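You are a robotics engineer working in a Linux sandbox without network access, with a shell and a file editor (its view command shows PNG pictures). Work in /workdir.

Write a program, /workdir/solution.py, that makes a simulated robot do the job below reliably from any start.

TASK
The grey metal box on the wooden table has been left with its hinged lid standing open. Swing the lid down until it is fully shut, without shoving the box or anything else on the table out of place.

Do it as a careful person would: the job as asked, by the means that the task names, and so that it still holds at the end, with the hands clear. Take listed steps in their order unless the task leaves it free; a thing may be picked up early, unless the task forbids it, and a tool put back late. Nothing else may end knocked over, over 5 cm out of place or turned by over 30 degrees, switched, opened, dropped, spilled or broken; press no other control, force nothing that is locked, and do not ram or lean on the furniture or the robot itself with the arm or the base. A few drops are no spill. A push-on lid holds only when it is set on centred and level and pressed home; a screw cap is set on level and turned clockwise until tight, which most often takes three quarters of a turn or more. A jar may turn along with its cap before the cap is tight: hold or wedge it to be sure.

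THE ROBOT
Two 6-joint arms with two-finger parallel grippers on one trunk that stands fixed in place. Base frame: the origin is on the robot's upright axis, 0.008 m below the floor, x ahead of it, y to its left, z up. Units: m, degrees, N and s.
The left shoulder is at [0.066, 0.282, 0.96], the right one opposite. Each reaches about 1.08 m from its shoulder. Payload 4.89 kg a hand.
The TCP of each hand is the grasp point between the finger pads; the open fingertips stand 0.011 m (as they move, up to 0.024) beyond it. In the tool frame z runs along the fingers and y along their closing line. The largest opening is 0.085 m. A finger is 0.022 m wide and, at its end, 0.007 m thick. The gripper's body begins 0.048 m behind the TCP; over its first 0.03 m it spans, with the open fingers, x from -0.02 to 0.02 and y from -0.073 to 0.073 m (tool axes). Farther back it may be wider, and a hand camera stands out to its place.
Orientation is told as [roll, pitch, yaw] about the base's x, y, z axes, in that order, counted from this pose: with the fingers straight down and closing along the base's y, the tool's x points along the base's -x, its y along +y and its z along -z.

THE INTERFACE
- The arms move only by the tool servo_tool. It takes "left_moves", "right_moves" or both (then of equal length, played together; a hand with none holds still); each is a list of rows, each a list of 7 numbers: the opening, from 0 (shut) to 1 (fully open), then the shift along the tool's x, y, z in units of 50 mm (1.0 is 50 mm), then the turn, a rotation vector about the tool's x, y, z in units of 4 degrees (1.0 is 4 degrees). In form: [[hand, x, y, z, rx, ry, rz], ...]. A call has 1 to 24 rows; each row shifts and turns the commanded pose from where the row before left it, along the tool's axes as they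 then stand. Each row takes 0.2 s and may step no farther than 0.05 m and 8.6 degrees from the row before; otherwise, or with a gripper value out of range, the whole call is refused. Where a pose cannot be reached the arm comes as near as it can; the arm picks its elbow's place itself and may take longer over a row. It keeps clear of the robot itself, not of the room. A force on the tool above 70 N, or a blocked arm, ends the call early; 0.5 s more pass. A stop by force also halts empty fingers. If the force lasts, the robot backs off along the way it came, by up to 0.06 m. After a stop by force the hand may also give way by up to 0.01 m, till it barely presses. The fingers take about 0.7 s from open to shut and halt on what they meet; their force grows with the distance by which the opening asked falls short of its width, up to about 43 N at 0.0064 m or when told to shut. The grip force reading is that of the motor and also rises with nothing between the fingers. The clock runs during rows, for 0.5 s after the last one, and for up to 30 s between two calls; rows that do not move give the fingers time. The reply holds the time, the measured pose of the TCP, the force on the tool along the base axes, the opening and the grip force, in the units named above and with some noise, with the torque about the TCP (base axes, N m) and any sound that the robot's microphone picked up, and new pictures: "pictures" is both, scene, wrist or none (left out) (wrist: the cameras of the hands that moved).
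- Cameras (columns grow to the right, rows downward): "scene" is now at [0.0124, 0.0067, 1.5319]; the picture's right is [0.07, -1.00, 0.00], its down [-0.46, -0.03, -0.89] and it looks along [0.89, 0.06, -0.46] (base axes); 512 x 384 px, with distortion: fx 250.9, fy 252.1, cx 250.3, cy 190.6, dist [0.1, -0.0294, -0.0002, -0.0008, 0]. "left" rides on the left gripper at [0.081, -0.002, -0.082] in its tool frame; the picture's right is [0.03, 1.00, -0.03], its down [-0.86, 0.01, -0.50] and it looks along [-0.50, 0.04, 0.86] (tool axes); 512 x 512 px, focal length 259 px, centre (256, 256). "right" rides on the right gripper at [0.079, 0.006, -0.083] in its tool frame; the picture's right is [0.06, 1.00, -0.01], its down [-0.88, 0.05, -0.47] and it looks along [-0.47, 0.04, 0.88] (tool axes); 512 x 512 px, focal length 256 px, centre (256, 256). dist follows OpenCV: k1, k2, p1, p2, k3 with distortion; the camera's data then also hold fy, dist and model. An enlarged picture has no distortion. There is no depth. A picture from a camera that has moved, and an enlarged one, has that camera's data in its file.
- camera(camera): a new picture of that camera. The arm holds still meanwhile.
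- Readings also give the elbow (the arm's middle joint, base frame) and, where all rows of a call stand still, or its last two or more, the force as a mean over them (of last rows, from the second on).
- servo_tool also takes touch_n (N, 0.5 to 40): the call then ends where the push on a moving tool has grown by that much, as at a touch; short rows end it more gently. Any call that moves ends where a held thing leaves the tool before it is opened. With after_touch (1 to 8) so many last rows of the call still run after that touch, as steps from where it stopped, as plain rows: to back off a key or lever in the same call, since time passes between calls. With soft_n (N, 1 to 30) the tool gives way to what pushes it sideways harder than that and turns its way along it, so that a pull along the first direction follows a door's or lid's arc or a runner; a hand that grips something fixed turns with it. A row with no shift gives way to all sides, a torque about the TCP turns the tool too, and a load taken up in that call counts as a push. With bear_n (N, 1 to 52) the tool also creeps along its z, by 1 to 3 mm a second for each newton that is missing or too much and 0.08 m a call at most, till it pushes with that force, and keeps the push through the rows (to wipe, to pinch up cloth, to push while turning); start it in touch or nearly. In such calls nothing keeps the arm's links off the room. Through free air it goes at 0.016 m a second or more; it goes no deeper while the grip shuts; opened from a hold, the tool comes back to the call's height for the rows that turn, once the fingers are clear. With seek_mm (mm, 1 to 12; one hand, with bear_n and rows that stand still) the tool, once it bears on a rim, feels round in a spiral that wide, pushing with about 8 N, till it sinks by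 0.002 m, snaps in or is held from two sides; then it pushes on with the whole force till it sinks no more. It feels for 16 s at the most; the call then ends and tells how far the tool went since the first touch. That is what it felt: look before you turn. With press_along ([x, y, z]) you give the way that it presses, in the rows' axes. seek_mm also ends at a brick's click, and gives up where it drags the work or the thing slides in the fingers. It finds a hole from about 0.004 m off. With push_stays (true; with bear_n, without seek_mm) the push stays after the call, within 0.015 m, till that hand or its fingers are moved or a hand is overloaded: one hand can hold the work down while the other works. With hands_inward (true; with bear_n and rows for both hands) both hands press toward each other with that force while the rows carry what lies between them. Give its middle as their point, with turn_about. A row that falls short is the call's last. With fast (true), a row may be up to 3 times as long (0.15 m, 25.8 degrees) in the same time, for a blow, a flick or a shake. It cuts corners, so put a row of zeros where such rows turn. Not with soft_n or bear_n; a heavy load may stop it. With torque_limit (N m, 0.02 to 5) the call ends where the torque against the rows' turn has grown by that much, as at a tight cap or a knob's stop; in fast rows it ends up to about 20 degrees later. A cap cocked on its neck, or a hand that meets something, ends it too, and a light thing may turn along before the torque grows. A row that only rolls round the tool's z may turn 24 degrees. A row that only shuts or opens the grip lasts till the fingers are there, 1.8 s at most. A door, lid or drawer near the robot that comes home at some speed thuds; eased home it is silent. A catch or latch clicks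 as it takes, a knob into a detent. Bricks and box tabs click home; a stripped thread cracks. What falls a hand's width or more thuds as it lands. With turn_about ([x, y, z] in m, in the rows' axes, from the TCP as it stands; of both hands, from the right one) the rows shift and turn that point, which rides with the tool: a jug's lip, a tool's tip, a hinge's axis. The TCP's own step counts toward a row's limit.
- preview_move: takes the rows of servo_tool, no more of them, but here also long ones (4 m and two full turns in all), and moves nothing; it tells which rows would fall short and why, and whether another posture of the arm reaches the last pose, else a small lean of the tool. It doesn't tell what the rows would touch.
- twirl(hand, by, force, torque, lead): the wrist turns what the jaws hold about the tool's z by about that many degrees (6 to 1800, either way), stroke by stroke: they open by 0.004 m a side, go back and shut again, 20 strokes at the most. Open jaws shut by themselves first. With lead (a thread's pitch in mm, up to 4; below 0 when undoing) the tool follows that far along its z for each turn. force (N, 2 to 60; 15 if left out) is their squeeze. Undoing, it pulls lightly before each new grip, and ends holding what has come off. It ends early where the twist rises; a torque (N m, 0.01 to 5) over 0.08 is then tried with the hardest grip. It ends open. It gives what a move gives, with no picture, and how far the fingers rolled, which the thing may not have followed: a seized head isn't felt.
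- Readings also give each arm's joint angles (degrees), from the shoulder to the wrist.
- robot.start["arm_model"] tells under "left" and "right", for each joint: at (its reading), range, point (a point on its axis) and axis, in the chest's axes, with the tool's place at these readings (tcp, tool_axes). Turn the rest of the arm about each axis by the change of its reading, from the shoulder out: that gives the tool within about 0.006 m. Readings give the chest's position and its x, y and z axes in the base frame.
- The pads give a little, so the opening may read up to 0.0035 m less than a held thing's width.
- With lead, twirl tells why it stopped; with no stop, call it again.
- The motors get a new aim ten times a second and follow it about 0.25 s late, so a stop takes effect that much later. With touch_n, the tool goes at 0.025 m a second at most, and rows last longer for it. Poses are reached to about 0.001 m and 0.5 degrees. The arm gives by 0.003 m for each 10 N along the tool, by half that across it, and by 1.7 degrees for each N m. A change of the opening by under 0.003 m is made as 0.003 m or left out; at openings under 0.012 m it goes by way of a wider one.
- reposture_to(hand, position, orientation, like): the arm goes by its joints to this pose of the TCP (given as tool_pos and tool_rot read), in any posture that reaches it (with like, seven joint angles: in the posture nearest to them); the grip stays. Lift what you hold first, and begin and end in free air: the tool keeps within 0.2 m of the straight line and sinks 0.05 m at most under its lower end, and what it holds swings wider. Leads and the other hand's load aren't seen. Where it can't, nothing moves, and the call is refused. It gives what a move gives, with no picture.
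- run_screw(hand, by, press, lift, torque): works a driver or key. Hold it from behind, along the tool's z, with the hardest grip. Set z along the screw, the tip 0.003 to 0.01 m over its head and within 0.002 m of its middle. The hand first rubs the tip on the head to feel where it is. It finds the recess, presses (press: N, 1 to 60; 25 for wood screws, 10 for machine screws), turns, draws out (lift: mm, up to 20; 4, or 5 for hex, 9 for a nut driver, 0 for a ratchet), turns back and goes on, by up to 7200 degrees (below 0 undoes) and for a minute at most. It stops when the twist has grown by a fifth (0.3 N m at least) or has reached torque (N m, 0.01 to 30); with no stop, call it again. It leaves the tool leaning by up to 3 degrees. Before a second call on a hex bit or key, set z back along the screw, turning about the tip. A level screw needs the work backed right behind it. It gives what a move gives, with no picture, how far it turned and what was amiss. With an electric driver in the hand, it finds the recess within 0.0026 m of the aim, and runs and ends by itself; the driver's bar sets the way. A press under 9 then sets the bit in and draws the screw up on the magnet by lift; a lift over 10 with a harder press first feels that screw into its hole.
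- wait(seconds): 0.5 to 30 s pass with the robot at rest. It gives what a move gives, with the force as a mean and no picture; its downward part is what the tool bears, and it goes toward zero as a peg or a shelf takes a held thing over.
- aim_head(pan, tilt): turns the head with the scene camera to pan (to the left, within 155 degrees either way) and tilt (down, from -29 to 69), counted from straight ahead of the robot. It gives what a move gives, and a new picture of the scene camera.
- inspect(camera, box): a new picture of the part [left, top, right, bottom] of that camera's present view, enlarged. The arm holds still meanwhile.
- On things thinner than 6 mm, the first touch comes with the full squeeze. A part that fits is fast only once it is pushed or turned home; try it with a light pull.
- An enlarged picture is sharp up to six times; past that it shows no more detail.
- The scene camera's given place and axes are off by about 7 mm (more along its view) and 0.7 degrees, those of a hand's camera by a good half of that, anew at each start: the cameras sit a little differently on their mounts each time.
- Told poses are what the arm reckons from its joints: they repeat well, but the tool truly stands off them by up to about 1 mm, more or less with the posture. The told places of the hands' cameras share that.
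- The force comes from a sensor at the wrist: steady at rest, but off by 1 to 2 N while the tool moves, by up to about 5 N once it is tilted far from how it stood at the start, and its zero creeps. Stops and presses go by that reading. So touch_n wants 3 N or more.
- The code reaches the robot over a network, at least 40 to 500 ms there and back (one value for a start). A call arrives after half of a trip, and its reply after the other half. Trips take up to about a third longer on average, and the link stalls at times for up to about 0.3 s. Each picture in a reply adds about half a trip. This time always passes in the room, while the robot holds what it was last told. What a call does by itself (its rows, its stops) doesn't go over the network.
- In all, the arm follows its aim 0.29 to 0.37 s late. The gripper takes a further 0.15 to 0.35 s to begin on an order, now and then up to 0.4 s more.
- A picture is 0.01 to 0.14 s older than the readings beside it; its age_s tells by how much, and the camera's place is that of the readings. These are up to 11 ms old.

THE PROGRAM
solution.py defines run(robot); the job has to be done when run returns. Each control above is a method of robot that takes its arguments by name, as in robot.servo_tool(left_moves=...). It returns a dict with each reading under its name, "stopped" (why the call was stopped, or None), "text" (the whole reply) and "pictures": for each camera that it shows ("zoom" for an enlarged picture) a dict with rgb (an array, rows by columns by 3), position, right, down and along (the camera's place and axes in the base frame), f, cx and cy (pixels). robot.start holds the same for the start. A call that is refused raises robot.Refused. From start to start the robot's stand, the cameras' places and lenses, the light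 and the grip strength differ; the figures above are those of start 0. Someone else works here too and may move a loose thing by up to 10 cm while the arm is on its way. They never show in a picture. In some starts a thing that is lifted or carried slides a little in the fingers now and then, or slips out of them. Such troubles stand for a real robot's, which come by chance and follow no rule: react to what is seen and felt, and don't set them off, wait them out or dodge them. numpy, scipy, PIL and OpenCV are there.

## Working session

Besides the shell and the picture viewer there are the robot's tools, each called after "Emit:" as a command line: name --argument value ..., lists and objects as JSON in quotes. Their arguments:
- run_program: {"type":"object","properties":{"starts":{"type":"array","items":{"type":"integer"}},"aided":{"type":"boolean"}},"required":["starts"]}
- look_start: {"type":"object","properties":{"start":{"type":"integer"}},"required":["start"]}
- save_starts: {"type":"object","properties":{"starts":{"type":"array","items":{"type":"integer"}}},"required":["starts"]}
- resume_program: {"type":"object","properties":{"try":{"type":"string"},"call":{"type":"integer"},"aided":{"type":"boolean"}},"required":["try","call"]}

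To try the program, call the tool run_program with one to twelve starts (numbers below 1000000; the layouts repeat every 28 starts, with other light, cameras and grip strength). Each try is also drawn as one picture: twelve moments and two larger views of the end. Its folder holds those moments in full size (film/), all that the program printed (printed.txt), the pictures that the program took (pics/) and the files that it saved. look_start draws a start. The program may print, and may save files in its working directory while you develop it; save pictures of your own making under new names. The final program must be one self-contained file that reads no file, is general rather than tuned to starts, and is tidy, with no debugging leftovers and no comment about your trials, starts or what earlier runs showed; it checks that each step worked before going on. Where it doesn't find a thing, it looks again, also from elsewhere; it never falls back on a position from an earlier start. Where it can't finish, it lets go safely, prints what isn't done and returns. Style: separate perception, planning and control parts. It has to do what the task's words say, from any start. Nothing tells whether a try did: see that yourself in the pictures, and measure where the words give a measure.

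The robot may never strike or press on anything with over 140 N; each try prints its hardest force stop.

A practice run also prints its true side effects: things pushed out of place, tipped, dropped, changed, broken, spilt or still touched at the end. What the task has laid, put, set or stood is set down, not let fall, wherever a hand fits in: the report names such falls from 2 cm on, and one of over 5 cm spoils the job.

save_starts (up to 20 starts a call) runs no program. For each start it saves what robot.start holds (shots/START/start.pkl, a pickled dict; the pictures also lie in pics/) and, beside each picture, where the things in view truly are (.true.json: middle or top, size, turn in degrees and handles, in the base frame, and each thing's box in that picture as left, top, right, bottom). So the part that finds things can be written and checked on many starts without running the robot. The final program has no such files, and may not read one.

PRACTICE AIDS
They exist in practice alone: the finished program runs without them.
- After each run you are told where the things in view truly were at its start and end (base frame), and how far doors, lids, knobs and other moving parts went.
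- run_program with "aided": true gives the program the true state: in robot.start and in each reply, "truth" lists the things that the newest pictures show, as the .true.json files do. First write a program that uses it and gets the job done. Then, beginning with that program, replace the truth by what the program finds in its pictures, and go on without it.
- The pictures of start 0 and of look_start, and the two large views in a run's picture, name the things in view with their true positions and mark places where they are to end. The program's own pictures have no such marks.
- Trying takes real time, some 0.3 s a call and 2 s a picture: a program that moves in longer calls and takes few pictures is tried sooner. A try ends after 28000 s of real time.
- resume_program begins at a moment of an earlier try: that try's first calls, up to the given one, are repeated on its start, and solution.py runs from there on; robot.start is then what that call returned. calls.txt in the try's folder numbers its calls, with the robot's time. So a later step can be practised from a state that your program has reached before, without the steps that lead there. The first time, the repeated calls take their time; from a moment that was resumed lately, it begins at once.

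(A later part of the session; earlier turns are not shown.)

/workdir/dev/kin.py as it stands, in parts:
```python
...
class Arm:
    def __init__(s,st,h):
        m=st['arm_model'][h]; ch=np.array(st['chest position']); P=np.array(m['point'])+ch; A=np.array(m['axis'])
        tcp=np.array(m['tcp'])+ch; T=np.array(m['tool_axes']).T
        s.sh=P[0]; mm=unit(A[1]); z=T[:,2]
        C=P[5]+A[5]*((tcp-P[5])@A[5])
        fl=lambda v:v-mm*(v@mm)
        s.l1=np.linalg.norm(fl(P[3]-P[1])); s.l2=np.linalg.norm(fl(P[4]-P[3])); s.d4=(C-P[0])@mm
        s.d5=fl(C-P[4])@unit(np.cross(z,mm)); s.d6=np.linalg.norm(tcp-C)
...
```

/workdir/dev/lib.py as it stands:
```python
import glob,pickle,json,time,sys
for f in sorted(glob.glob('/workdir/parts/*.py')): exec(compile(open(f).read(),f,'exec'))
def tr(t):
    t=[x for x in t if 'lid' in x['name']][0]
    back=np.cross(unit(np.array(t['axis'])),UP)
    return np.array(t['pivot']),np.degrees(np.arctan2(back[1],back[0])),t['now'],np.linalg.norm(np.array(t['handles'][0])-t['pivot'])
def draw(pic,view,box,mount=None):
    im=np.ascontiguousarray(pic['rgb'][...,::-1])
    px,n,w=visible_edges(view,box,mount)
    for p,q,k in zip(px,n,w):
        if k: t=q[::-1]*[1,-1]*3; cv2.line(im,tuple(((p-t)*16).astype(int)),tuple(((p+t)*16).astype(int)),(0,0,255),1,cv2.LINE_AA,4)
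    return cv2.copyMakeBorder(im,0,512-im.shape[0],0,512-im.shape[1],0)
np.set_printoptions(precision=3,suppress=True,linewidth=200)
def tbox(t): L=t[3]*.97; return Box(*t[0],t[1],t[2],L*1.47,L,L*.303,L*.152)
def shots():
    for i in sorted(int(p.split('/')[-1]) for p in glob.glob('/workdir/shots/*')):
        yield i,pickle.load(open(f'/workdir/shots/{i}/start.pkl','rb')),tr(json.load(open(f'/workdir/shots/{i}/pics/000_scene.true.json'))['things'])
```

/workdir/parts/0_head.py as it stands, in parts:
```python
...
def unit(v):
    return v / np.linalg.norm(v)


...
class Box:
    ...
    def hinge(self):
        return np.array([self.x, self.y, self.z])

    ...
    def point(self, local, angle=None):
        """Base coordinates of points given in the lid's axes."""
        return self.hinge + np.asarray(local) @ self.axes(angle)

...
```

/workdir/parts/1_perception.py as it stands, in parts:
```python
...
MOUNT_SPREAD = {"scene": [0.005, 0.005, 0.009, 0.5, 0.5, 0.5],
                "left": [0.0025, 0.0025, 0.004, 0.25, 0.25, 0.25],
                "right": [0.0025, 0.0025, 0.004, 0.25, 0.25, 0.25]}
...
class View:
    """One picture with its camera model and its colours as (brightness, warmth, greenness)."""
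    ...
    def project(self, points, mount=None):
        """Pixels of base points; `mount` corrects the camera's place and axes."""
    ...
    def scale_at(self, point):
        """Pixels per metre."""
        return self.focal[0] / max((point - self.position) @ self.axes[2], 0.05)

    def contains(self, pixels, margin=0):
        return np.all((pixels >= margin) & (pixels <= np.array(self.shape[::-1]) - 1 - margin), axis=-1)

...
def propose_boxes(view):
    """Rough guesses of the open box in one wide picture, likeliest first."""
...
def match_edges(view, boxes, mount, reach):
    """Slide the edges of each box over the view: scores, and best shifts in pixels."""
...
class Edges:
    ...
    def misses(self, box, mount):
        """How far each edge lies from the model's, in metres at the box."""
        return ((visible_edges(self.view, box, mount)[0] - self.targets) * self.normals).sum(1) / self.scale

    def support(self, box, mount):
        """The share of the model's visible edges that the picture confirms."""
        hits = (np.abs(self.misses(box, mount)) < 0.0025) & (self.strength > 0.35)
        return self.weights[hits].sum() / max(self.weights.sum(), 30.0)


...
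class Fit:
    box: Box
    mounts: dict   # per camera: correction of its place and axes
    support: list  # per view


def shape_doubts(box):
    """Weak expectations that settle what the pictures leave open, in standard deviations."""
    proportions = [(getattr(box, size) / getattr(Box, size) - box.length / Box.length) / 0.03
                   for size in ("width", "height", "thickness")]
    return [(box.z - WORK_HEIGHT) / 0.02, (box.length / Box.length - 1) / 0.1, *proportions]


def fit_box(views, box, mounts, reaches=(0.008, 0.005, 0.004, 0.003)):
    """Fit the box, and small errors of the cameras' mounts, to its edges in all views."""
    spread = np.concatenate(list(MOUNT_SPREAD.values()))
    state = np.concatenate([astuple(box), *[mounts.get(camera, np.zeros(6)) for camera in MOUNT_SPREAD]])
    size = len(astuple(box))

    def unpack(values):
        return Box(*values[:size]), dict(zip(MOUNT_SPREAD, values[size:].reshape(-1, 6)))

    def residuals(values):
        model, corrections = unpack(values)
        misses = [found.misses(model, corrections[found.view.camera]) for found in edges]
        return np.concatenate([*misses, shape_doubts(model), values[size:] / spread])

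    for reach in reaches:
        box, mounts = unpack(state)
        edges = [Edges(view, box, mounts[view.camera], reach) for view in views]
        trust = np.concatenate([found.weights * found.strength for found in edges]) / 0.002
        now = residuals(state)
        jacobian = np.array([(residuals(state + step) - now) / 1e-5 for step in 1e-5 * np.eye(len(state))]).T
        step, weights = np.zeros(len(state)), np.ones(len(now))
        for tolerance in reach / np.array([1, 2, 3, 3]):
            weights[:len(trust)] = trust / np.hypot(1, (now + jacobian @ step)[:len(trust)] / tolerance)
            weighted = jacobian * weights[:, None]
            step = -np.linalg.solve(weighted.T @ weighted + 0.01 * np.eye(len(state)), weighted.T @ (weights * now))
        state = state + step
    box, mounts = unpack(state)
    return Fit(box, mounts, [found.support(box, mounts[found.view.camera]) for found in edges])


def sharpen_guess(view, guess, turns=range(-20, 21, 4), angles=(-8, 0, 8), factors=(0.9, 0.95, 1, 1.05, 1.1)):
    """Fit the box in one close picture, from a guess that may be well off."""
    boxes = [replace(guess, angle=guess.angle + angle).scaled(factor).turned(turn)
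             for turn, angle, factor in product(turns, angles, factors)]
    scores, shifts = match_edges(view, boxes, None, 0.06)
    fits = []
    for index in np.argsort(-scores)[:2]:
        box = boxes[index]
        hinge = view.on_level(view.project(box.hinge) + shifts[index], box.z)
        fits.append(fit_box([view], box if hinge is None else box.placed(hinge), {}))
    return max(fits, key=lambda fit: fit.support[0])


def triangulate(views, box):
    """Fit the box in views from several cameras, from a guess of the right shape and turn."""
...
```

```bash
cd /workdir; cat > parts/2_planning.py <<'E'
# ======================================================================================
# Planning
# ======================================================================================

HALF_OPENING = 0.0425
OPEN_TIP, SHUT_TIP = 0.011, 0.024  # fingertips beyond the TCP
FINGER_HALF_WIDTH, FINGER_THICKNESS = 0.011, 0.007
WRIST_CLEARANCE = 0.16  # of the wrist's axes over the table, to pass above things on it


@dataclass(frozen=True)
class Pose:
    position: np.ndarray
    axes: np.ndarray  # columns: the tool's x, y and z

    def shifted(self, offset):
        return Pose(self.position + offset, self.axes)

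    def backed(self, distance):
        return self.shifted(-distance * self.axes[:, 2])


class Arm:
    """Closed-form kinematics of one arm, in the posture that it starts in."""

    def __init__(self, start, hand):
        model = start["arm_model"][hand]
        chest, chest_axes = np.array(start["chest position"]), np.array(start["chest axes"])
        points, tcp = (chest + np.array(model[key]) @ chest_axes for key in ("point", "tcp"))
        axes = np.array(model["axis"]) @ chest_axes
        fingers = np.array(model["tool_axes"][2]) @ chest_axes
        wrist = points[5] + axes[5] * ((tcp - points[5]) @ axes[5])
        self.shoulder = points[0]
        self.span = sum(np.linalg.norm(np.cross(points[b] - points[a], axes[1])) for a, b in ((1, 3), (3, 4)))
        self.side_offset = (wrist - self.shoulder) @ axes[1]
        self.wrist_offset = (wrist - points[4]) @ unit(np.cross(fingers, axes[1]))
        self.hand_length = np.linalg.norm(tcp - wrist)
        self.roll_limit = model["range"][6][1]

    def _wrist(self, position, fingers):
        """The wrist's centre, the normal of the arm's plane and the wrist's middle axis."""
        centre = position - self.hand_length * fingers
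        x, y, _ = centre - self.shoulder
        heading = np.arctan2(y, x) - np.arcsin(np.clip(self.side_offset / np.hypot(x, y), -1, 1))
        normal = np.array([-np.sin(heading), np.cos(heading), 0.0])
        return centre, normal, unit(np.cross(fingers, normal))

    def roll(self, pose):
        axis = self._wrist(pose.position, pose.axes[:, 2])[2]
        return np.degrees(np.arctan2(axis @ pose.axes[:, 1], -axis @ pose.axes[:, 0]))

    def pose(self, position, fingers, roll):
        axis = self._wrist(position, fingers)[2]
        x = -axis * cos(roll) - np.cross(fingers, axis) * sin(roll)
        return Pose(position, np.c_[x, np.cross(fingers, x), fingers])

    def spare_reach(self, pose, table_height):
        """How much reach is left at this pose; negative where it can't or shouldn't be taken."""
        centre, normal, axis = self._wrist(pose.position, pose.axes[:, 2])
        forearm_end = centre - self.wrist_offset * axis - self.side_offset * normal
        if (abs(self.roll(pose)) > self.roll_limit - 8 or abs(normal @ pose.axes[:, 2]) > cos(30)
                or min(centre[2], forearm_end[2]) < table_height + WRIST_CLEARANCE):
            return -1.0
        return self.span - np.linalg.norm(forearm_end - self.shoulder)

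    def line(self, start, end, step=0.03, turn=6.0):
        """Poses along a straight line on which the last joint turns evenly, within its range."""
        rolls = self.roll(start), self.roll(end)
        swing = np.degrees(np.arccos(np.clip(start.axes[:, 2] @ end.axes[:, 2], -1, 1)))
        count = 1 + int(max(np.linalg.norm(end.position - start.position) / step,
                            np.hypot(swing, rolls[1] - rolls[0]) / turn))
        return [self.pose(blend(start.position, end.position, share),
                          unit(blend(start.axes[:, 2], end.axes[:, 2], share)), blend(*rolls, share))
                for share in np.arange(1, count + 1) / count]


def blend(start, end, share):
    return start + (end - start) * share


def viewing_pose(arm, place, target, roll):
    """A pose at `place` whose camera sees the target beside the fingers, not behind them."""
    sight = unit(target - place)
    return arm.pose(place, sight, roll)


def leaning_axes(box, elevation, lean, camera_side):
    """Tool axes with the jaws square to the hinge.

    Seen along the hinge the hand stands like a lid open by `elevation`; out of that plane
    it leans by `lean`. `camera_side` is the end of the hinge that its camera points to.
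    """
    outward, along, normal = box.axes(elevation)
    z = -(outward * cos(lean) + along * sin(lean))
    y = camera_side * normal
    return np.c_[np.cross(y, z), y, z]


@dataclass(frozen=True)
class Swing:
    """A way to lower the lid between the open jaws, without clamping it.

    The outer pad draws the lid over its balance point, the inner pad then carries it down.
    """
    hand: str
    camera_side: float
    place: float  # along the free edge, from its middle
    first_elevation: float
    first_lean: float
    last_elevation: float
    last_lean: float

    def _pose(self, box, angle, progress, pad, overlap, gap=0.0):
        """The outer (1) or inner (-1) pad at the free edge, its tip `overlap` past it."""
        elevation = blend(self.first_elevation, self.last_elevation, progress)
        axes = leaning_axes(box, elevation, blend(self.first_lean, self.last_lean, progress), self.camera_side)
        edge = box.point([box.length, self.place, box.thickness if pad > 0 else 0.0], angle)
        return Pose(edge + (overlap - OPEN_TIP) * axes[:, 2] - pad * (HALF_OPENING - gap) * box.axes(elevation)[2], axes)

    def entry(self, box):
        return self._pose(box, box.angle, 0.0, 1, 0.026, gap=0.012)

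    def draw(self, box, count=10):
        """The pad creeps outward, so that its friction helps rather than wedges the lid."""
        return [self._pose(box, blend(box.angle, 0.7 * box.angle, share), 0.3 * share, 1, blend(0.026, 0.021, share))
                for share in np.linspace(0, 1, count)]

    def lower(self, box, count=12):
        """Down to where the inner finger just clears the rim."""
        overlap = 0.016
        under = ((overlap * cos(self.last_lean) + FINGER_HALF_WIDTH * abs(sin(self.last_lean)))
                 * sin(self.last_elevation) + FINGER_THICKNESS * cos(self.last_elevation))
        last = np.degrees(np.arcsin((under + 0.005) / box.length))
        first = max(0.7 * box.angle - 25.0, last)
        return [self._pose(box, blend(first, last, share), blend(0.35, 1, share), -1, blend(0.022, overlap, share))
                for share in np.linspace(0, 1, count)]

    def exit(self, box):
        """Level and away from the hinge: the lid slides down the sloping pad onto its rim."""
        return self.lower(box, 2)[-1].shifted(0.035 * box.axes(0.0)[0])


def plan_swing(arms, box):
    """The reachable swing that meets the lid most squarely, or None."""
    table = box.z - box.height
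    options = []
    for hand, camera_side, share in product(HANDS, (1, -1), (0.3, -0.3)):
        def spare(poses):
            return min(arms[hand].spare_reach(pose, table) for pose in poses)

        entries = []
        for slant, lean in product(range(15, 61, 5), range(-40, 41, 10)):
            swing = Swing(hand, camera_side, share * box.width, max(box.angle - slant, 45), lean, 0, 0)
            room = spare([swing.entry(box)])
            if room > 0.006 and lean * camera_side <= 0:
                entries.append((slant + 0.3 * abs(lean) + 0.25 / room, swing))
        if not entries:
            continue
        cost, entry = min(entries, key=lambda option: option[0])
        for elevation, lean in product((40, 50), range(-30, 31, 15)):
            swing = replace(entry, last_elevation=elevation, last_lean=lean)
            if lean * camera_side <= 0 and spare([*swing.draw(box, 4), *swing.lower(box, 4), swing.exit(box)]) > 0.006:
                toward_shoulder = unit(arms[hand].shoulder - box.hinge) @ -swing.exit(box).axes[:, 2]
                options.append((cost + 0.5 * elevation + 0.1 * abs(lean) - 15 * toward_shoulder, swing))
    return min(options, key=lambda option: option[0])[1] if options else None


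def plan_press(arm, box, near_pose):
    """Poses of the shut fingers from above the lid's front, along its arc, to just past shut."""
    def poses(axes):
        angles = np.linspace(box.angle + 12.0, -4.0, 3 + int(max(box.angle, 0) / 5))
        return [Pose(box.point([box.length - 0.025, 0.0, box.thickness], angle), axes).backed(SHUT_TIP)
                for angle in angles]

    options = [leaning_axes(box, elevation, lean, side)
               for elevation, lean, side in product((90, 80, 70, 60), range(-30, 31, 10), (1, -1))]
    options.sort(key=lambda axes: axes[2, 2] - 0.01 * np.trace(axes.T @ near_pose.axes))
    for axes in options:
        if all(arm.spare_reach(pose, box.z - box.height) > 0.03 for pose in poses(axes)):
            return poses(axes)
    return None


E
cd dev; cat > t_plan.py <<'E'
from lib import *
for i,st,t in shots():
    if i>=28: break
    arms={h:Arm(st,h) for h in HANDS}; b=tbox(t); t0=time.time(); s=plan_swing(arms,b); a=arms[s.hand]
    P=[s.entry(b),*s.draw(b),*s.lower(b),s.exit(b)]
    pr=plan_press(a,replace(b,angle=0),P[-1])
    q=a.pose(P[0].position,P[0].axes[:,2],a.roll(P[0])); assert np.allclose(q.axes,P[0].axes)
    print(i,round(b.yaw),s.hand,np.array(astuple(s)[1:]),round(a.spare_reach(P[0],.79),3),[round(a.roll(p)) for p in (P[0],P[-1],pr[0])],P[-1].position,pr[0].axes[:,2],round(time.time()-t0,2))
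E
python t_plan.py
```

```text
0 -29 right [  1.     -0.071  90.    -40.     40.    -15.   ] 0.037 [135, 132, 142] [0.777 0.061 0.912] [ 0.164  0.3   -0.94 ] 0.16
1 45 left [-1.     0.074 90.    20.    40.    15.   ] 0.07 [-137, -141, -154] [0.772 0.078 0.907] [ 0.123  0.123 -0.985] 0.13
2 17 left [-1.     0.072 90.    40.    40.    15.   ] 0.037 [-112, -113, -125] [0.763 0.081 0.897] [ 0.  0. -1.] 0.14
3 33 left [-1.    0.07 90.   20.   40.   15.  ] 0.048 [-132, -134, -147] [0.746 0.008 0.911] [ 0.145  0.095 -0.985] 0.16
4 -66 right [-1.    -0.079 90.     0.    40.     0.   ] 0.069 [-17, 18, -4] [0.738 0.017 0.898] [ 0.158  0.071 -0.985] 0.14
5 -61 right [-1.    -0.077 90.     0.    40.     0.   ] 0.051 [-21, 11, -8] [0.74  0.011 0.909] [ 0.152  0.083 -0.985] 0.14
6 11 left [-1.     0.077 90.    40.    40.    15.   ] 0.031 [-110, -112, -124] [0.719 0.033 0.899] [ 0.  0. -1.] 0.16
7 55 left [-1.     0.072 90.    10.    40.    30.   ] 0.054 [-154, -148, -166] [ 0.766 -0.023  0.911] [ 0.142 -0.1   -0.985] 0.15
8 56 left [-1.     0.072 90.    10.    40.    30.   ] 0.042 [-156, -149, 13] [ 0.781 -0.037  0.904] [ 0.284 -0.191 -0.94 ] 0.14
9 12 left [-1.     0.071 90.    40.    40.     0.   ] 0.026 [-98, -107, -113] [0.771 0.197 0.895] [ 0.  0. -1.] 0.13
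10 5 right [ 1.    -0.075 65.     0.    40.     0.   ] 0.033 [94, 95, 101] [ 0.759 -0.159  0.898] [ 0.  0. -1.] 0.15
11 29 left [-1.     0.079 90.    30.    40.    15.   ] 0.048 [-121, -124, -136] [0.754 0.1   0.913] [ 0.  0. -1.] 0.13
12 14 left [-1.     0.074 85.    40.    40.    15.   ] 0.028 [-110, -112, -124] [0.764 0.063 0.903] [ 0.  0. -1.] 0.14
13 18 left [-1.     0.076 90.    40.    40.    15.   ] 0.03 [-105, -108, -120] [0.767 0.18  0.91 ] [ 0.  0. -1.] 0.12
14 -12 right [  1.     -0.079  70.    -40.     40.    -15.   ] 0.03 [108, 111, 124] [ 0.777 -0.055  0.902] [ 0.17  -0.036 -0.985] 0.12
15 9 left [-1.    0.07 80.   40.   40.   15.  ] 0.034 [-103, -106, -117] [0.775 0.09  0.902] [ 0.  0. -1.] 0.14
16 20 left [-1.     0.076 90.    40.    40.    15.   ] 0.026 [-123, -123, -133] [ 0.751 -0.017  0.914] [ 0.061 -0.163 -0.985] 0.15
17 20 left [-1.    0.07 90.   20.   40.   15.  ] 0.041 [-113, -115, -126] [0.737 0.115 0.902] [ 0.  0. -1.] 0.15
18 -7 right [  1.     -0.075  65.    -20.     40.      0.   ] 0.026 [97, 102, 109] [ 0.801 -0.186  0.915] [ 0. -0. -1.] 0.13
19 -5 left [-1.    0.07 60.   10.   40.    0.  ] 0.025 [-93, -96, -102] [0.799 0.13  0.912] [ 0. -0. -1.] 0.15
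20 38 left [-1.     0.074 90.    30.    40.    15.   ] 0.052 [-140, -142, -152] [ 0.771 -0.048  0.903] [ 0.242 -0.031 -0.97 ] 0.14
21 -29 right [  1.     -0.078  90.    -40.     40.    -15.   ] 0.031 [126, 126, 137] [ 0.79  -0.052  0.919] [ 0.085  0.151 -0.985] 0.11
22 23 left [-1.    0.08 90.   40.   40.   15.  ] 0.052 [-124, -125, -139] [0.731 0.004 0.907] [ 0.159  0.069 -0.985] 0.17
23 -23 right [  1.     -0.069  90.    -30.     40.    -15.   ] 0.04 [126, 126, 140] [0.744 0.026 0.902] [ 0.159 -0.069 -0.985] 0.17
24 27 left [-1.     0.072 90.    40.    40.    15.   ] 0.033 [-128, -126, -138] [0.792 0.003 0.902] [ 0.231 -0.078 -0.97 ] 0.12
25 13 left [-1.     0.079 60.    40.    40.    15.   ] 0.021 [-110, -114, -126] [ 0.786 -0.009  0.915] [ 0.205 -0.132 -0.97 ] 0.13
26 -46 right [  1.     -0.077  90.    -20.     40.    -30.   ] 0.071 [143, 138, 157] [0.747 0.003 0.914] [ 0.125  0.121 -0.985] 0.15
27 -59 right [-1.    -0.069 90.     0.    40.     0.   ] 0.031 [-17, 12, -7] [0.746 0.076 0.895] [ 0.149  0.09  -0.985] 0.16
```

```bash
cd /workdir; python - <<'E'
p='parts/1_perception.py'; s=open(p).read()
s=s.replace('''    def support(self, box, mount):
        """The share of the model's visible edges that the picture confirms."""
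        hits = (np.abs(self.misses(box, mount)) < 0.0025) & (self.strength > 0.35)
        return self.weights[hits].sum() / max(self.weights.sum(), 30.0)
''','''    def tally(self, box, mount):
        """The weight of the model's edges that the picture confirms, and of all visible ones."""
        hits = (np.abs(self.misses(box, mount)) < 0.0025) & (self.strength > 0.35)
        return self.weights[hits].sum(), self.weights.sum()
''')
s=s.replace('''    mounts: dict   # per camera: correction of its place and axes
    support: list  # per view
''','''    mounts: dict         # per camera: correction of its place and axes
    support: np.ndarray  # per view: the share of the model's edges that it confirms
    evidence: float      # confirmed less unconfirmed edges, to compare fits of the same views
''')
s=s.replace('''    return Fit(box, mounts, [found.support(box, mounts[found.view.camera]) for found in edges])''','''    hits, visible = np.array([found.tally(box, mounts[found.view.camera]) for found in edges]).T
    return Fit(box, mounts, hits / np.maximum(visible, 30.0), np.sum(2 * hits - visible))''')
s=s.replace("key=lambda fit: fit.support[0]","key=lambda fit: fit.evidence")
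s+='''def lid_angle(views, fit):
    """The lid's present angle, given where the box stands."""
    angles = np.arange(0.0, 125.0, 1.0)
    boxes = [replace(fit.box, angle=angle) for angle in angles]
    return angles[np.argmax(sum(match_edges(view, boxes, fit.mounts[view.camera], 0.004)[0] for view in views))]


def box_drift(views, fit):
    """How far the box appears from where it was, in the view that shows it best."""
    matches = [(*match_edges(view, [fit.box], fit.mounts[view.camera], 0.12), view) for view in views]
    score, shift, view = max(matches, key=lambda match: match[0][0])
    return np.linalg.norm(shift) / view.scale_at(fit.box.middle)


'''
open(p,'w').write(s)
E
cat > parts/3_control.py <<'E'
# ======================================================================================
# Control
# ======================================================================================

ROW_SHIFT, ROW_TURN, ROWS_PER_CALL = 0.05, 4.0, 24
FINGERS_DOWN = np.diag([-1.0, 1.0, -1.0])
SHUT_ANGLE = 1.5


class Trouble(Exception):
    """A step did not work."""


class Rig:
    """The robot in terms of poses and views."""

    def __init__(self, robot):
        self.robot = robot
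        self.arms = {hand: Arm(robot.start, hand) for hand in HANDS}
        self.readings = robot.start
        self.opening = dict.fromkeys(HANDS, 1.0)
        self.clicked = False

    def pose(self, hand):
        turn = Rotation.from_euler("xyz", self.readings[f"{hand}_tool_rot"], degrees=True)
        return Pose(np.array(self.readings[f"{hand}_tool_pos"], float), turn.as_matrix() @ FINGERS_DOWN)

    def force(self, hand):
        return np.array(self.readings[f"{hand}_wrist_force"], float)

    def _rows(self, hand, poses, step):
        rows, last = [], self.pose(hand)
        for pose in poses:
            shift = pose.position - last.position
            turn = Rotation.from_matrix(last.axes.T @ pose.axes).as_rotvec(degrees=True)
            count = 1 + int(max(np.linalg.norm(shift) / step, np.linalg.norm(turn) / 8.0))
            for done in range(count):
                axes = last.axes @ Rotation.from_rotvec(turn * done / count, degrees=True).as_matrix()
                rows.append(np.r_[self.opening[hand], shift @ axes / count / ROW_SHIFT, turn / count / ROW_TURN].tolist())
            last = pose
        return rows

    def follow(self, paths, step=0.04, **options):
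        """Move hands through their lists of poses. Returns why they stopped early, or None."""
        rows = {hand: self._rows(hand, poses, step) for hand, poses in paths.items()}
        total = max(map(len, rows.values()))
        for hand in rows:
            rows[hand] += [[self.opening[hand]] + [0.0] * 6] * (total - len(rows[hand]))
        for first in range(0, total, ROWS_PER_CALL):
            moves = {f"{hand}_moves": rows[hand][first:first + ROWS_PER_CALL] for hand in rows}
            self._note(self.robot.servo_tool(**moves, **options))
            if self.readings["stopped"]:
                return self.readings["stopped"]
        return None

    def travel(self, targets):
        """Move hands through free air, and check that they arrive."""
        stopped = self.follow({hand: self.arms[hand].line(self.pose(hand), pose) + [pose]
                               for hand, pose in targets.items()})
        for hand, pose in targets.items():
            if stopped or np.linalg.norm(self.pose(hand).position - pose.position) > 0.01:
                raise Trouble(f"the {hand} hand did not get where it was sent ({stopped or 'out of reach'})")

    def rest(self, seconds):
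        self._note(self.robot.wait(seconds=seconds))

    def _note(self, reply):
        self.readings = reply
        self.clicked |= "click" in str(reply.get("heard", ""))

    def aim_head(self, pan, tilt):
        self._note(self.robot.aim_head(pan=float(pan), tilt=float(tilt)))
        return View("scene", self.readings["pictures"]["scene"])

    def view(self, camera):
        return View(camera, self.robot.camera(camera=camera)["pictures"][camera])

    def close_view(self, camera, point, radius=0.25):
        """An enlarged view round a point; the whole view where the point lies outside it."""
        wide = self.view(camera)
        pixel, half = wide.project(point), radius * wide.scale_at(point)
        if not wide.contains(pixel, 10):
            return wide
        corners = np.clip([pixel - half, pixel + half], 0, wide.shape[::-1]).astype(int)
        return View(camera, self.robot.inspect(camera=camera, box=corners.ravel().tolist())["pictures"]["zoom"])


def find_box(rig):
    for pan, tilt in ((0, 33), (-20, 40), (20, 40)):
        for_head = propose_boxes(rig.aim_head(pan, tilt))
        if for_head:
            view = rig.close_view("scene", for_head[0].middle, 0.3)
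            fit = max((sharpen_guess(view, g) for g in for_head[:3]), key=lambda f: f.evidence)
            if fit.support[0] > 0.75:
                return fit.box
    raise Trouble("the box was not found")


def lookout(rig, hand, box, roll, far=False):
    offset = [-0.38, 0.42 * HANDS[hand], 0.36] if far else [-0.25, 0.23 * HANDS[hand], 0.33]
    return viewing_pose(rig.arms[hand], box.middle + offset, box.middle, roll * HANDS[hand])


def survey(rig, box):
    views = []
    for roll in (40, -120):
        rig.travel({hand: lookout(rig, hand, box, roll) for hand in HANDS})
        views.append([rig.close_view(camera, box.middle) for camera in MOUNT_SPREAD])
    first = triangulate(views[0], box)
    return fit_box(views[0] + views[1][1:], first.box, first.mounts, (0.015, 0.01, 0.006, 0.004, 0.003))


def run(robot):
    rig = Rig(robot)
    fit = survey(rig, find_box(rig))
    box = fit.box
    DEV.fit(fit)
    swing = plan_swing(rig.arms, box)
    print(swing)
    hand = swing.hand
    other = "left" if hand == "right" else "right"
    entry = swing.entry(box)

    def check():
        views = [rig.close_view("scene", box.middle), rig.close_view(other, box.middle), rig.view(hand)]
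        a = lid_angle(views[:2], fit)
        print('  seen', a, 'drift %.4f' % box_drift(views[:2], replace(fit, box=replace(box, angle=a))))
    rig.travel({other: lookout(rig, other, box, -120, True)})
    rig.travel({hand: entry.backed(0.08)})
    check()
    rig.follow({hand: [entry]}, step=0.005, touch_n=5)
    check()
    rig.follow({hand: swing.draw(box)[:3]}, step=0.006, touch_n=8)
    rig.follow({hand: swing.draw(box)[3:]}, step=0.006, touch_n=8)
    check()
    rig.follow({hand: swing.lower(box)}, step=0.012, touch_n=8)
    check()
    rig.follow({hand: [swing.exit(box)]}, step=0.004, touch_n=8)
    rig.rest(1)
    check()
    rig.opening[hand] = 0.0
    rig.travel({hand: swing.exit(box).backed(0.04).shifted(0.06 * UP)})
    press = plan_press(rig.arms[hand], replace(box, angle=0), rig.pose(hand))
    rig.travel({hand: press[0].shifted(0.02 * UP)})
    check()
    for force in (4, 8, 12, 15):
        rig.follow({hand: press if force == 4 else press[-1:]}, step=0.003, touch_n=force)
        print('  tip over lid top %.4f' % (rig.pose(hand).backed(-SHUT_TIP).position[2] - box.z - box.thickness))
        rig.view('scene')
    rig.travel({hand: press[0].shifted(0.08 * UP)})
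    rig.opening[hand] = 1.0
    rig.travel({h: lookout(rig, h, box, -120) for h in HANDS})
    views = [rig.close_view(camera, replace(box, angle=0).middle, 0.19) for camera in MOUNT_SPREAD]
    DEV.fit(fit_box(views, replace(box, angle=lid_angle(views, fit)), fit.mounts))
E
cat > dev/wrap.py <<'E'


import pickle as _pk
class _Dev:
    def attach(s,robot):
        s.r=robot; s.start=robot.start; s.Refused=robot.Refused; s.truth=robot.start.get('truth'); s.log=[]; s.last=None; return s
    def lid(s):
        return next((x for x in s.truth or [] if 'lid' in x['name']),None)
    def fit(s,f):
        t=s.lid(); b=f.box
        print('FIT',np.round(astuple(b),3).tolist(),np.round(f.support,2),'err',np.round((b.hinge-t['pivot'])@b.axes(0).T*1000,1) if t else None)
    def __getattr__(s,name):
        def call(**k):
            r=getattr(s.r,name)(**k)
            if r.get('truth') and r['pictures']: s.truth=r['truth']
            if name in('inspect','aim_head') or (name=='camera' and k['camera']!='scene' and VERBOSE>1):
                for c,p in r['pictures'].items():
                    s.log.append((name,k.get('camera',c),{**p,'rgb':cv2.imencode('.png',p['rgb'])[1]},s.lid()))
            if name=='servo_tool' and ((VERBOSE and len(k)>1 and not('left_moves' in k and 'right_moves' in k)) or r['stopped'] or r.get('heard')):
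                h='left' if 'left_moves' in k else 'right'
                print(' ',r['clock'],r[h+'_tool_pos'],r[h+'_wrist_force'],(r['stopped'] or '')[:110],r.get('heard',''))
            elif r.get('heard'): print('  heard in',name,r['heard'])
            t=s.lid()
            if t and VERBOSE and (t['now'],t['pivot'])!=s.last: s.last=(t['now'],t['pivot']); print('  TRUE',*s.last)
            return r
        return call
VERBOSE=2
DEV=_Dev(); _run=run
def run(robot):
    try: _run(DEV.attach(robot))
    finally: _pk.dump(DEV.log,open('log.pkl','wb'))
E
cat parts/*.py dev/wrap.py > solution.py
```

```text
(no output)
```

Emit:
run_program --starts '[25,4,0]' --aided true

```text
start 25: the program ran to its end; ended at 98 s after 74 calls; force stops 0; side effects: none; picture: runs/010_start25/film.png
truly, at the start (base frame, m): cash box lid middle [1.025, -0.034, 0.948], turned to 105.0 degrees (shut 0.0, open 105.0)
truly, at the end (base frame, m): cash box lid middle [0.888, -0.065, 0.886], turned to -0.0 degrees (shut 0.0, open 105.0); potato middle [0.906, 0.233, 0.834], turned 178.0 degrees
truly, parts that move: cash box lid turns from 0 (shut) to 105 (open) degrees: 105 at the start, -0 to 105 on the way, -0 at the end
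  TRUE 105.0 [0.98, -0.045, 0.863]
FIT [0.983, -0.042, 0.858, 11.95, 104.919, 0.271, 0.182, 0.057, 0.025] [0.91 0.78 0.97 0.92 0.94] err [-3.8  2.7 -5.2]
Swing(hand='left', camera_side=-1, place=np.float64(0.08141146940712099), first_elevation=np.float64(59.919187698026306), first_lean=40, last_elevation=40, last_lean=15)
  seen 104.0 drift 0.0028
  37.5 [1.0147, 0.0412, 1.0076] [-2.5, 0.0, -0.1] stopped in row 16 (left hand): the force on the tool changed by as much as was asked; the commanded pose now l 
  seen 104.0 drift 0.0028
  42.2 [1.0114, 0.041, 1.0057] [-0.8, 0.0, -0.5] stopped in row 3 (left hand): the force on the tool changed by as much as was asked; the commanded pose now li 
  44.6 [0.9881, 0.0349, 1.0089] [-0.2, 0.6, -0.4] stopped in row 7 (left hand): the force on the tool changed by as much as was asked; the commanded pose now li 
  TRUE 101.4 [0.98, -0.045, 0.863]
  seen 101.0 drift 0.0028
  57.8 [0.8203, 0.006, 0.9091] [-2.0, -1.5, -2.2]  
  TRUE 6.2 [0.98, -0.045, 0.863]
  seen 6.0 drift 0.0028
  63.8 [0.7859, -0.0017, 0.91] [-0.4, -1.2, 0.5]  click
  TRUE -0.0 [0.98, -0.045, 0.863]
  seen 0.0 drift 0.0280
  seen 0.0 drift 0.0000
  80.8 [0.8278, -0.0706, 0.9186] [-0.4, -0.1, 1.2] stopped in row 17 (left hand): the force on the tool changed by as much as was asked; the commanded pose now l 
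  tip over lid top 0.0130
  83.0 [0.8273, -0.0705, 0.9184] [-0.4, -0.3, 1.8] stopped in row 4 (left hand): the force on the tool changed by as much as was asked; the commanded pose now li 
  tip over lid top 0.0128
  85.4 [0.8269, -0.0706, 0.9185] [-0.2, -0.4, 1.9] stopped in row 5 (left hand): the force on the tool changed by as much as was asked; the commanded pose now li 
  tip over lid top 0.0129
  88.0 [0.8266, -0.0705, 0.9185] [0.2, -0.3, 1.7] stopped in row 6 (left hand): the force on the tool changed by as much as was asked; the commanded pose now li 
  tip over lid top 0.0129
FIT [0.981, -0.04, 0.858, 12.277, -0.074, 0.27, 0.181, 0.058, 0.024] [0.97 0.79 0.84] err [-2.1  4.7 -4.7]

start 4: the program ran to its end; ended at 76 s after 76 calls; force stops 0; side effects: none; picture: runs/010_start4/film.png
truly, at the start (base frame, m): cash box lid middle [0.904, -0.16, 0.933], turned to 105.0 degrees (shut 0.0, open 105.0)
truly, at the end (base frame, m): cash box lid middle [0.846, -0.031, 0.872], turned to -0.0 degrees (shut 0.0, open 105.0)
truly, parts that move: cash box lid turns from 0 (shut) to 105 (open) degrees: 105 at the start, -0 to 105 on the way, -0 at the end
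  TRUE 105.0 [0.885, -0.117, 0.848]
FIT [0.886, -0.116, 0.847, -65.662, 104.906, 0.268, 0.181, 0.057, 0.024] [0.91 0.86 0.93 0.92 0.96] err [ 0.6  1.5 -1.3]
Swing(hand='right', camera_side=-1, place=np.float64(-0.08041597999027893), first_elevation=np.float64(89.90558217750795), first_lean=0, last_elevation=40, last_lean=0)
  seen 105.0 drift 0.0019
  30.4 [0.8294, -0.1854, 0.9995] [0.2, 0.0, 0.4]  
  seen 105.0 drift 0.0019
  33.8 [0.8153, -0.1559, 1.0066] [0.8, -1.3, 0.1]  
  37.5 [0.786, -0.0877, 1.0049] [-0.1, 1.0, -0.5]  
  TRUE 53.4 [0.885, -0.117, 0.848]
  TRUE 53.5 [0.885, -0.117, 0.848]
  seen 54.0 drift 0.0019
  44.9 [0.7512, -0.0139, 0.8976] [-1.2, 2.1, -1.1]  
  TRUE 6.3 [0.885, -0.117, 0.848]
  TRUE 6.4 [0.885, -0.117, 0.848]
  seen 0.0 drift 0.0037
  48.5 [0.7371, 0.0184, 0.8968] [-0.8, 1.7, 1.2]  click
  TRUE -0.0 [0.885, -0.117, 0.848]
  seen 16.0 drift 0.1111
  seen 0.0 drift 0.0324
  61.3 [0.8186, 0.0228, 0.903] [-0.3, 0.2, 0.9] stopped in row 19 (right hand): the force on the tool changed by as much as was asked; the commanded pose now  
  tip over lid top 0.0082
  62.9 [0.8186, 0.0227, 0.9031] [-0.2, 0.2, 0.7] stopped in row 4 (right hand): the force on the tool changed by as much as was asked; the commanded pose now l 
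  tip over lid top 0.0083
  64.5 [0.8184, 0.0225, 0.9031] [0.0, 0.2, 0.3] stopped in row 4 (right hand): the force on the tool changed by as much as was asked; the commanded pose now l 
  tip over lid top 0.0084
  66.3 [0.8186, 0.0225, 0.9031] [0.1, 0.5, 0.6] stopped in row 5 (right hand): the force on the tool changed by as much as was asked; the commanded pose now l 
  tip over lid top 0.0083
FIT [0.884, -0.114, 0.853, -65.009, 0.212, 0.263, 0.182, 0.058, 0.025] [0.76 0.63 0.82] err [2.7 0.4 5.1]

start 0: the program ran to its end; ended at 96 s after 74 calls; force stops 0; side effects: none; picture: runs/010_start0/film.png
truly, at the start (base frame, m): cash box lid middle [0.99, 0.024, 0.936], turned to 105.0 degrees (shut 0.0, open 105.0)
truly, at the end (base frame, m): cash box lid middle [0.879, 0.084, 0.881], turned to -0.0 degrees (shut 0.0, open 105.0)
truly, parts that move: cash box lid turns from 0 (shut) to 105 (open) degrees: 105 at the start, -0 to 105 on the way, -0 at the end
  TRUE 105.0 [0.953, 0.044, 0.86]
FIT [0.954, 0.044, 0.859, -28.7, 105.523, 0.238, 0.16, 0.049, 0.021] [0.89 0.93 0.96 0.93 1.  ] err [-0.6 -0.1 -1.2]
Swing(hand='right', camera_side=1, place=np.float64(-0.07136111104994461), first_elevation=np.float64(90.52296218870441), first_lean=-40, last_elevation=40, last_lean=-15)
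  seen 105.0 drift 0.0000
  36.7 [0.9528, -0.0253, 0.9969] [0.6, -0.4, -0.9]  
  seen 106.0 drift 0.0000
  42.0 [0.9262, -0.0135, 1.0013] [2.0, -0.7, -1.1]  
  46.0 [0.866, 0.0172, 0.9994] [-0.9, -0.1, -1.2]  
  TRUE 50.5 [0.953, 0.044, 0.86]
  TRUE 50.6 [0.953, 0.044, 0.86]
  seen 51.0 drift 0.0000
  54.9 [0.8082, 0.0436, 0.9102] [-0.5, -1.2, -2.8]  
  TRUE 8.2 [0.953, 0.044, 0.86]
  TRUE 8.1 [0.953, 0.044, 0.86]
  TRUE 8.2 [0.953, 0.044, 0.86]
  seen 0.0 drift 0.0062
  60.8 [0.7779, 0.0593, 0.911] [-0.5, -1.1, -1.4]  click
  TRUE -0.0 [0.953, 0.044, 0.86]
  seen 0.0 drift 0.0275
  seen 0.0 drift 0.0336
  78.2 [0.8329, 0.1003, 0.9126] [-0.3, -0.7, 1.2] stopped in row 17 (right hand): the force on the tool changed by as much as was asked; the commanded pose now  
  tip over lid top 0.0098
  80.4 [0.8328, 0.1003, 0.9126] [0.3, -0.2, 0.8] stopped in row 4 (right hand): the force on the tool changed by as much as was asked; the commanded pose now l 
  tip over lid top 0.0099
  82.8 [0.8327, 0.1002, 0.9126] [0.4, -0.4, 1.0] stopped in row 5 (right hand): the force on the tool changed by as much as was asked; the commanded pose now l 
  tip over lid top 0.0099
  85.4 [0.8326, 0.1002, 0.9126] [0.5, -1.0, 0.7] stopped in row 6 (right hand): the force on the tool changed by as much as was asked; the commanded pose now l 
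  tip over lid top 0.0099
FIT [0.953, 0.043, 0.858, -28.921, 0.026, 0.236, 0.16, 0.051, 0.022] [0.91 0.84 0.97] err [-0.9 -0.9 -2.4]
```

```bash
cd /workdir/dev; cat >> lib.py <<'E'
def loadlog(d):
    L=pickle.load(open(d+'/log.pkl','rb'))
    return [(n,c,{**p,'rgb':cv2.imdecode(p['rgb'],1)},t) for n,c,p,t in L]
def mont(ims,n,f=1.,name='v.png'):
    ims=[cv2.copyMakeBorder(np.ascontiguousarray(i),0,512-i.shape[0],0,512-i.shape[1],0) for i in ims]; ims+=[ims[0]*0]*(-len(ims)%n)
    cv2.imwrite('/workdir/dev/'+name,cv2.resize(np.vstack([np.hstack(ims[i:i+n]) for i in range(0,len(ims),n)]),None,fx=f,fy=f,interpolation=cv2.INTER_AREA))
E
python - <<'E'
from lib import *
L=loadlog('/workdir/runs/010_start25'); L4=loadlog('/workdir/runs/010_start4')
print([(i,l[1]) for i,l in enumerate(L)])
mont([l[2]['rgb'][...,::-1] for l in L[8:20]+L4[8:20]],6,.52)
E
```

```text
[(0, 'scene'), (1, 'scene'), (2, 'scene'), (3, 'left'), (4, 'left'), (5, 'right'), (6, 'right'), (7, 'scene'), (8, 'left'), (9, 'left'), (10, 'right'), (11, 'right'), (12, 'scene'), (13, 'right'), (14, 'right'), (15, 'left'), (16, 'scene'), (17, 'right'), (18, 'right'), (19, 'left'), (20, 'scene'), (21, 'right'), (22, 'right'), (23, 'left'), (24, 'scene'), (25, 'right'), (26, 'right'), (27, 'left'), (28, 'scene'), (29, 'right'), (30, 'right'), (31, 'left'), (32, 'scene'), (33, 'right'), (34, 'right'), (35, 'left'), (36, 'scene'), (37, 'left'), (38, 'left'), (39, 'right'), (40, 'right')]
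```

View /workdir/dev/v.png

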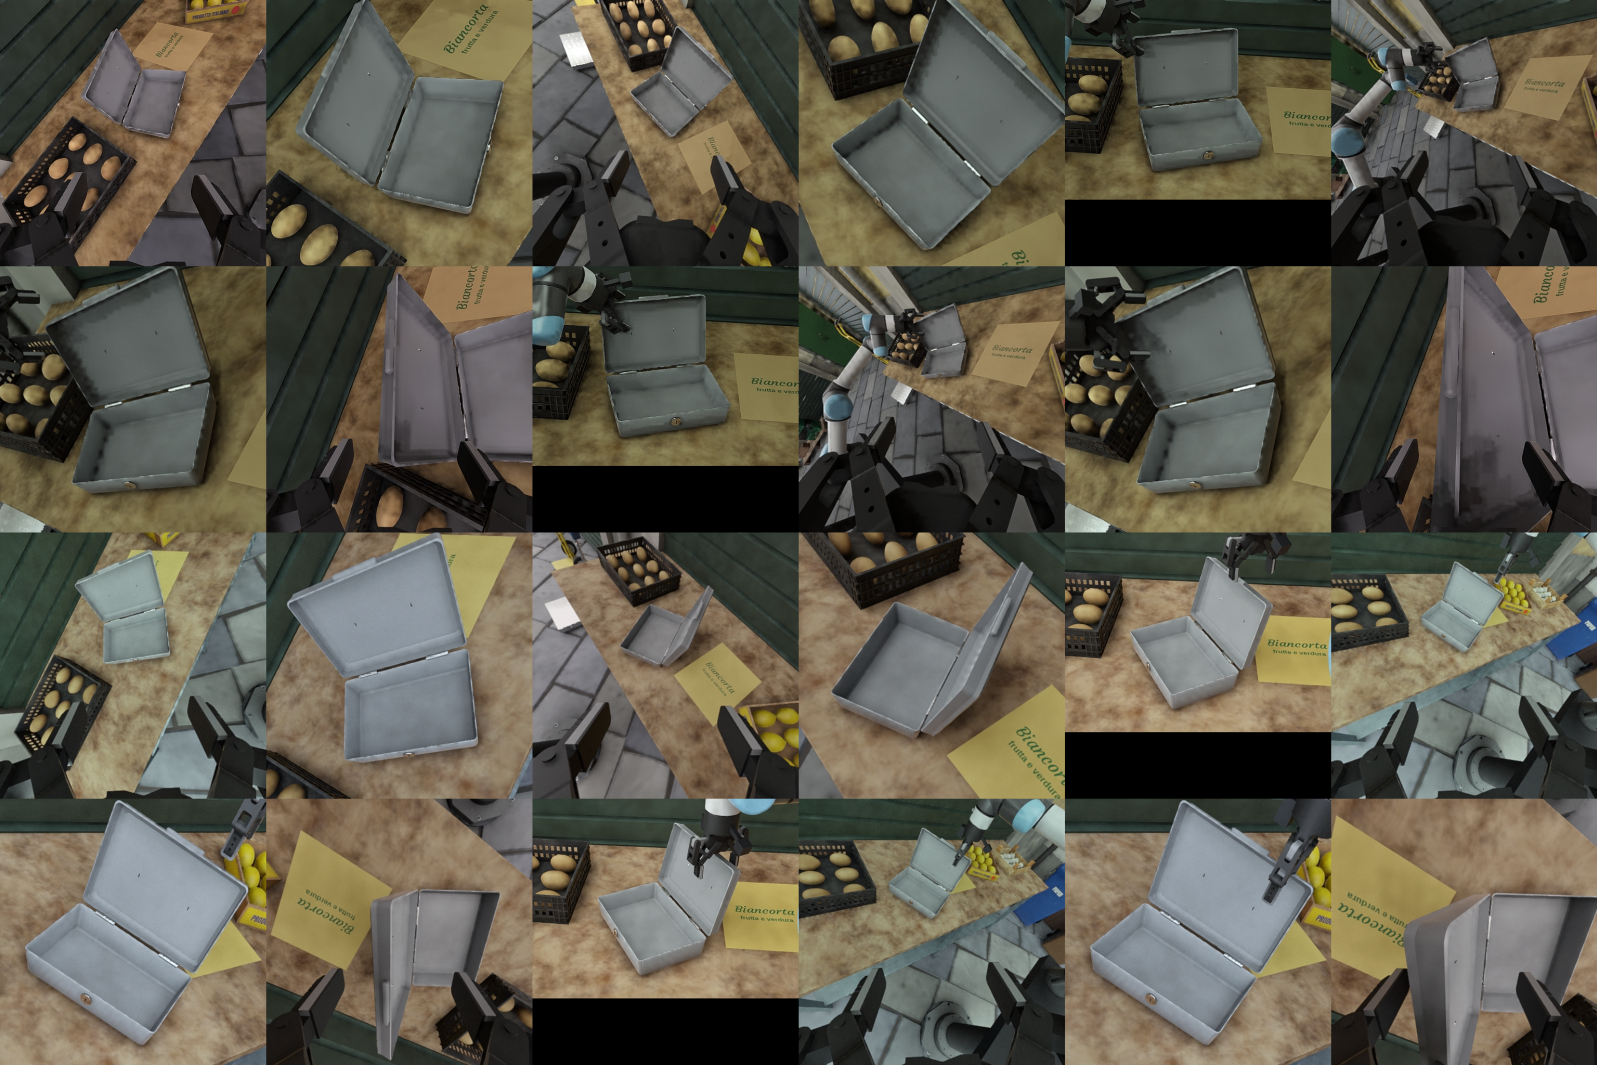

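```bash
cd /workdir/dev; cat > t_acc.py <<'E'
from lib import *
def show(f,t):
    b=f.box; print('  ',(b.hinge-t[0])@b.axes(0).T*1000,'yaw %.1f ang %.1f'%(b.yaw-t[1],b.angle),np.array(astuple(b)[5:])/t[3],f.support)
for d in sys.argv[1:]:
    L=loadlog(d); t=tr([L[0][3]]); V=lambda i:View(L[i][1],L[i][2]); print(d)
    f=triangulate([V(i) for i in (2,4,6)],tbox(t)); show(f,t)
    I=(2,4,6,9,11); vs=[V(i) for i in I]
    f=fit_box(vs,f.box,f.mounts,(0.015, 0.01, 0.006, 0.004, 0.003)); show(f,t)
    if '25' in d: ims=[draw(L[i][2],v,f.box,f.mounts[v.camera]) for i,v in zip(I,vs)]
    f=fit_box(vs,f.box,f.mounts); show(f,t)
    vs+=[V(14),V(15)]
    f=fit_box(vs,f.box,f.mounts); show(f,t)
    print({k:m*[1e3,1e3,1e3,1,1,1] for k,m in f.mounts.items()})
    if '25' in d: mont(ims+[draw(L[15][2],vs[-1],f.box,f.mounts[vs[-1].camera])],3)
E
python t_acc.py ../runs/010*
```

```text
../runs/010_start0
   [-0.815 -3.485 -0.021] yaw -0.1 ang 105.5 [1.434 0.971 0.308 0.131] [0.904 0.936 0.929]
   [-0.627 -0.053 -1.193] yaw -0.1 ang 105.5 [1.44  0.971 0.297 0.129] [0.896 0.934 0.971 0.934 0.996]
   [-0.64  -0.05  -1.214] yaw -0.1 ang 105.5 [1.441 0.971 0.298 0.129] [0.893 0.934 0.961 0.934 0.996]
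   [-0.514 -0.169 -0.999] yaw -0.0 ang 105.4 [1.442 0.972 0.287 0.128] [0.914 0.936 0.986 0.934 0.996 0.968 1.   ]
{'scene': array([-0.664, -0.221, -1.147,  0.044, -0.08 , -0.125]), 'left': array([-3.329, -2.051,  4.608,  0.048, -0.012, -0.048]), 'right': array([-2.718,  1.64 , -1.033, -0.005,  0.025,  0.25 ])}
../runs/010_start25
   [-3.317  2.201 -4.918] yaw -0.2 ang 104.4 [1.443 0.983 0.307 0.133] [0.861 0.961 0.989]
   [-1.131  0.607 -1.733] yaw -0.3 ang 104.6 [1.44  0.977 0.301 0.132] [0.907 0.975 1.    0.961 0.938]
   [-1.026 -0.046 -1.497] yaw -0.2 ang 104.5 [1.434 0.977 0.299 0.132] [0.861 0.971 0.993 0.932 0.942]
   [-0.701  0.282 -1.183] yaw -0.0 ang 104.7 [1.433 0.973 0.292 0.131] [0.925 0.982 1.    0.936 0.964 0.888 0.99 ]
{'scene': array([ -4.7  ,   1.889, -13.141,   0.229,  -0.87 ,   0.474]), 'left': array([ 1.051, -0.981, -0.627,  0.126,  0.111,  0.324]), 'right': array([ 2.665, -0.327, -0.271,  0.022, -0.26 ,  0.297])}
../runs/010_start4
   [ 0.231 -4.086  2.648] yaw -0.3 ang 104.2 [1.438 0.97  0.31  0.133] [0.925 0.889 0.985]
   [ 0.548  1.452 -1.336] yaw 0.1 ang 104.9 [1.449 0.977 0.308 0.133] [0.904 0.857 0.929 0.921 0.958]
   [ 0.609  1.463 -1.329] yaw 0.1 ang 104.9 [1.449 0.977 0.308 0.132] [0.921 0.879 0.94  0.918 0.966]
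   [ 0.696  1.733 -1.182] yaw 0.2 ang 105.0 [1.446 0.974 0.297 0.131] [0.911 0.907 0.955 0.928 0.958 0.925 0.97 ]
{'scene': array([ 2.774,  1.651, 17.511, -0.215,  0.196, -0.422]), 'left': array([ 0.5  ,  6.143, -3.931, -0.106, -0.114,  0.071]), 'right': array([ 0.41 , -0.603, -4.051,  0.371, -0.287,  0.119])}
```

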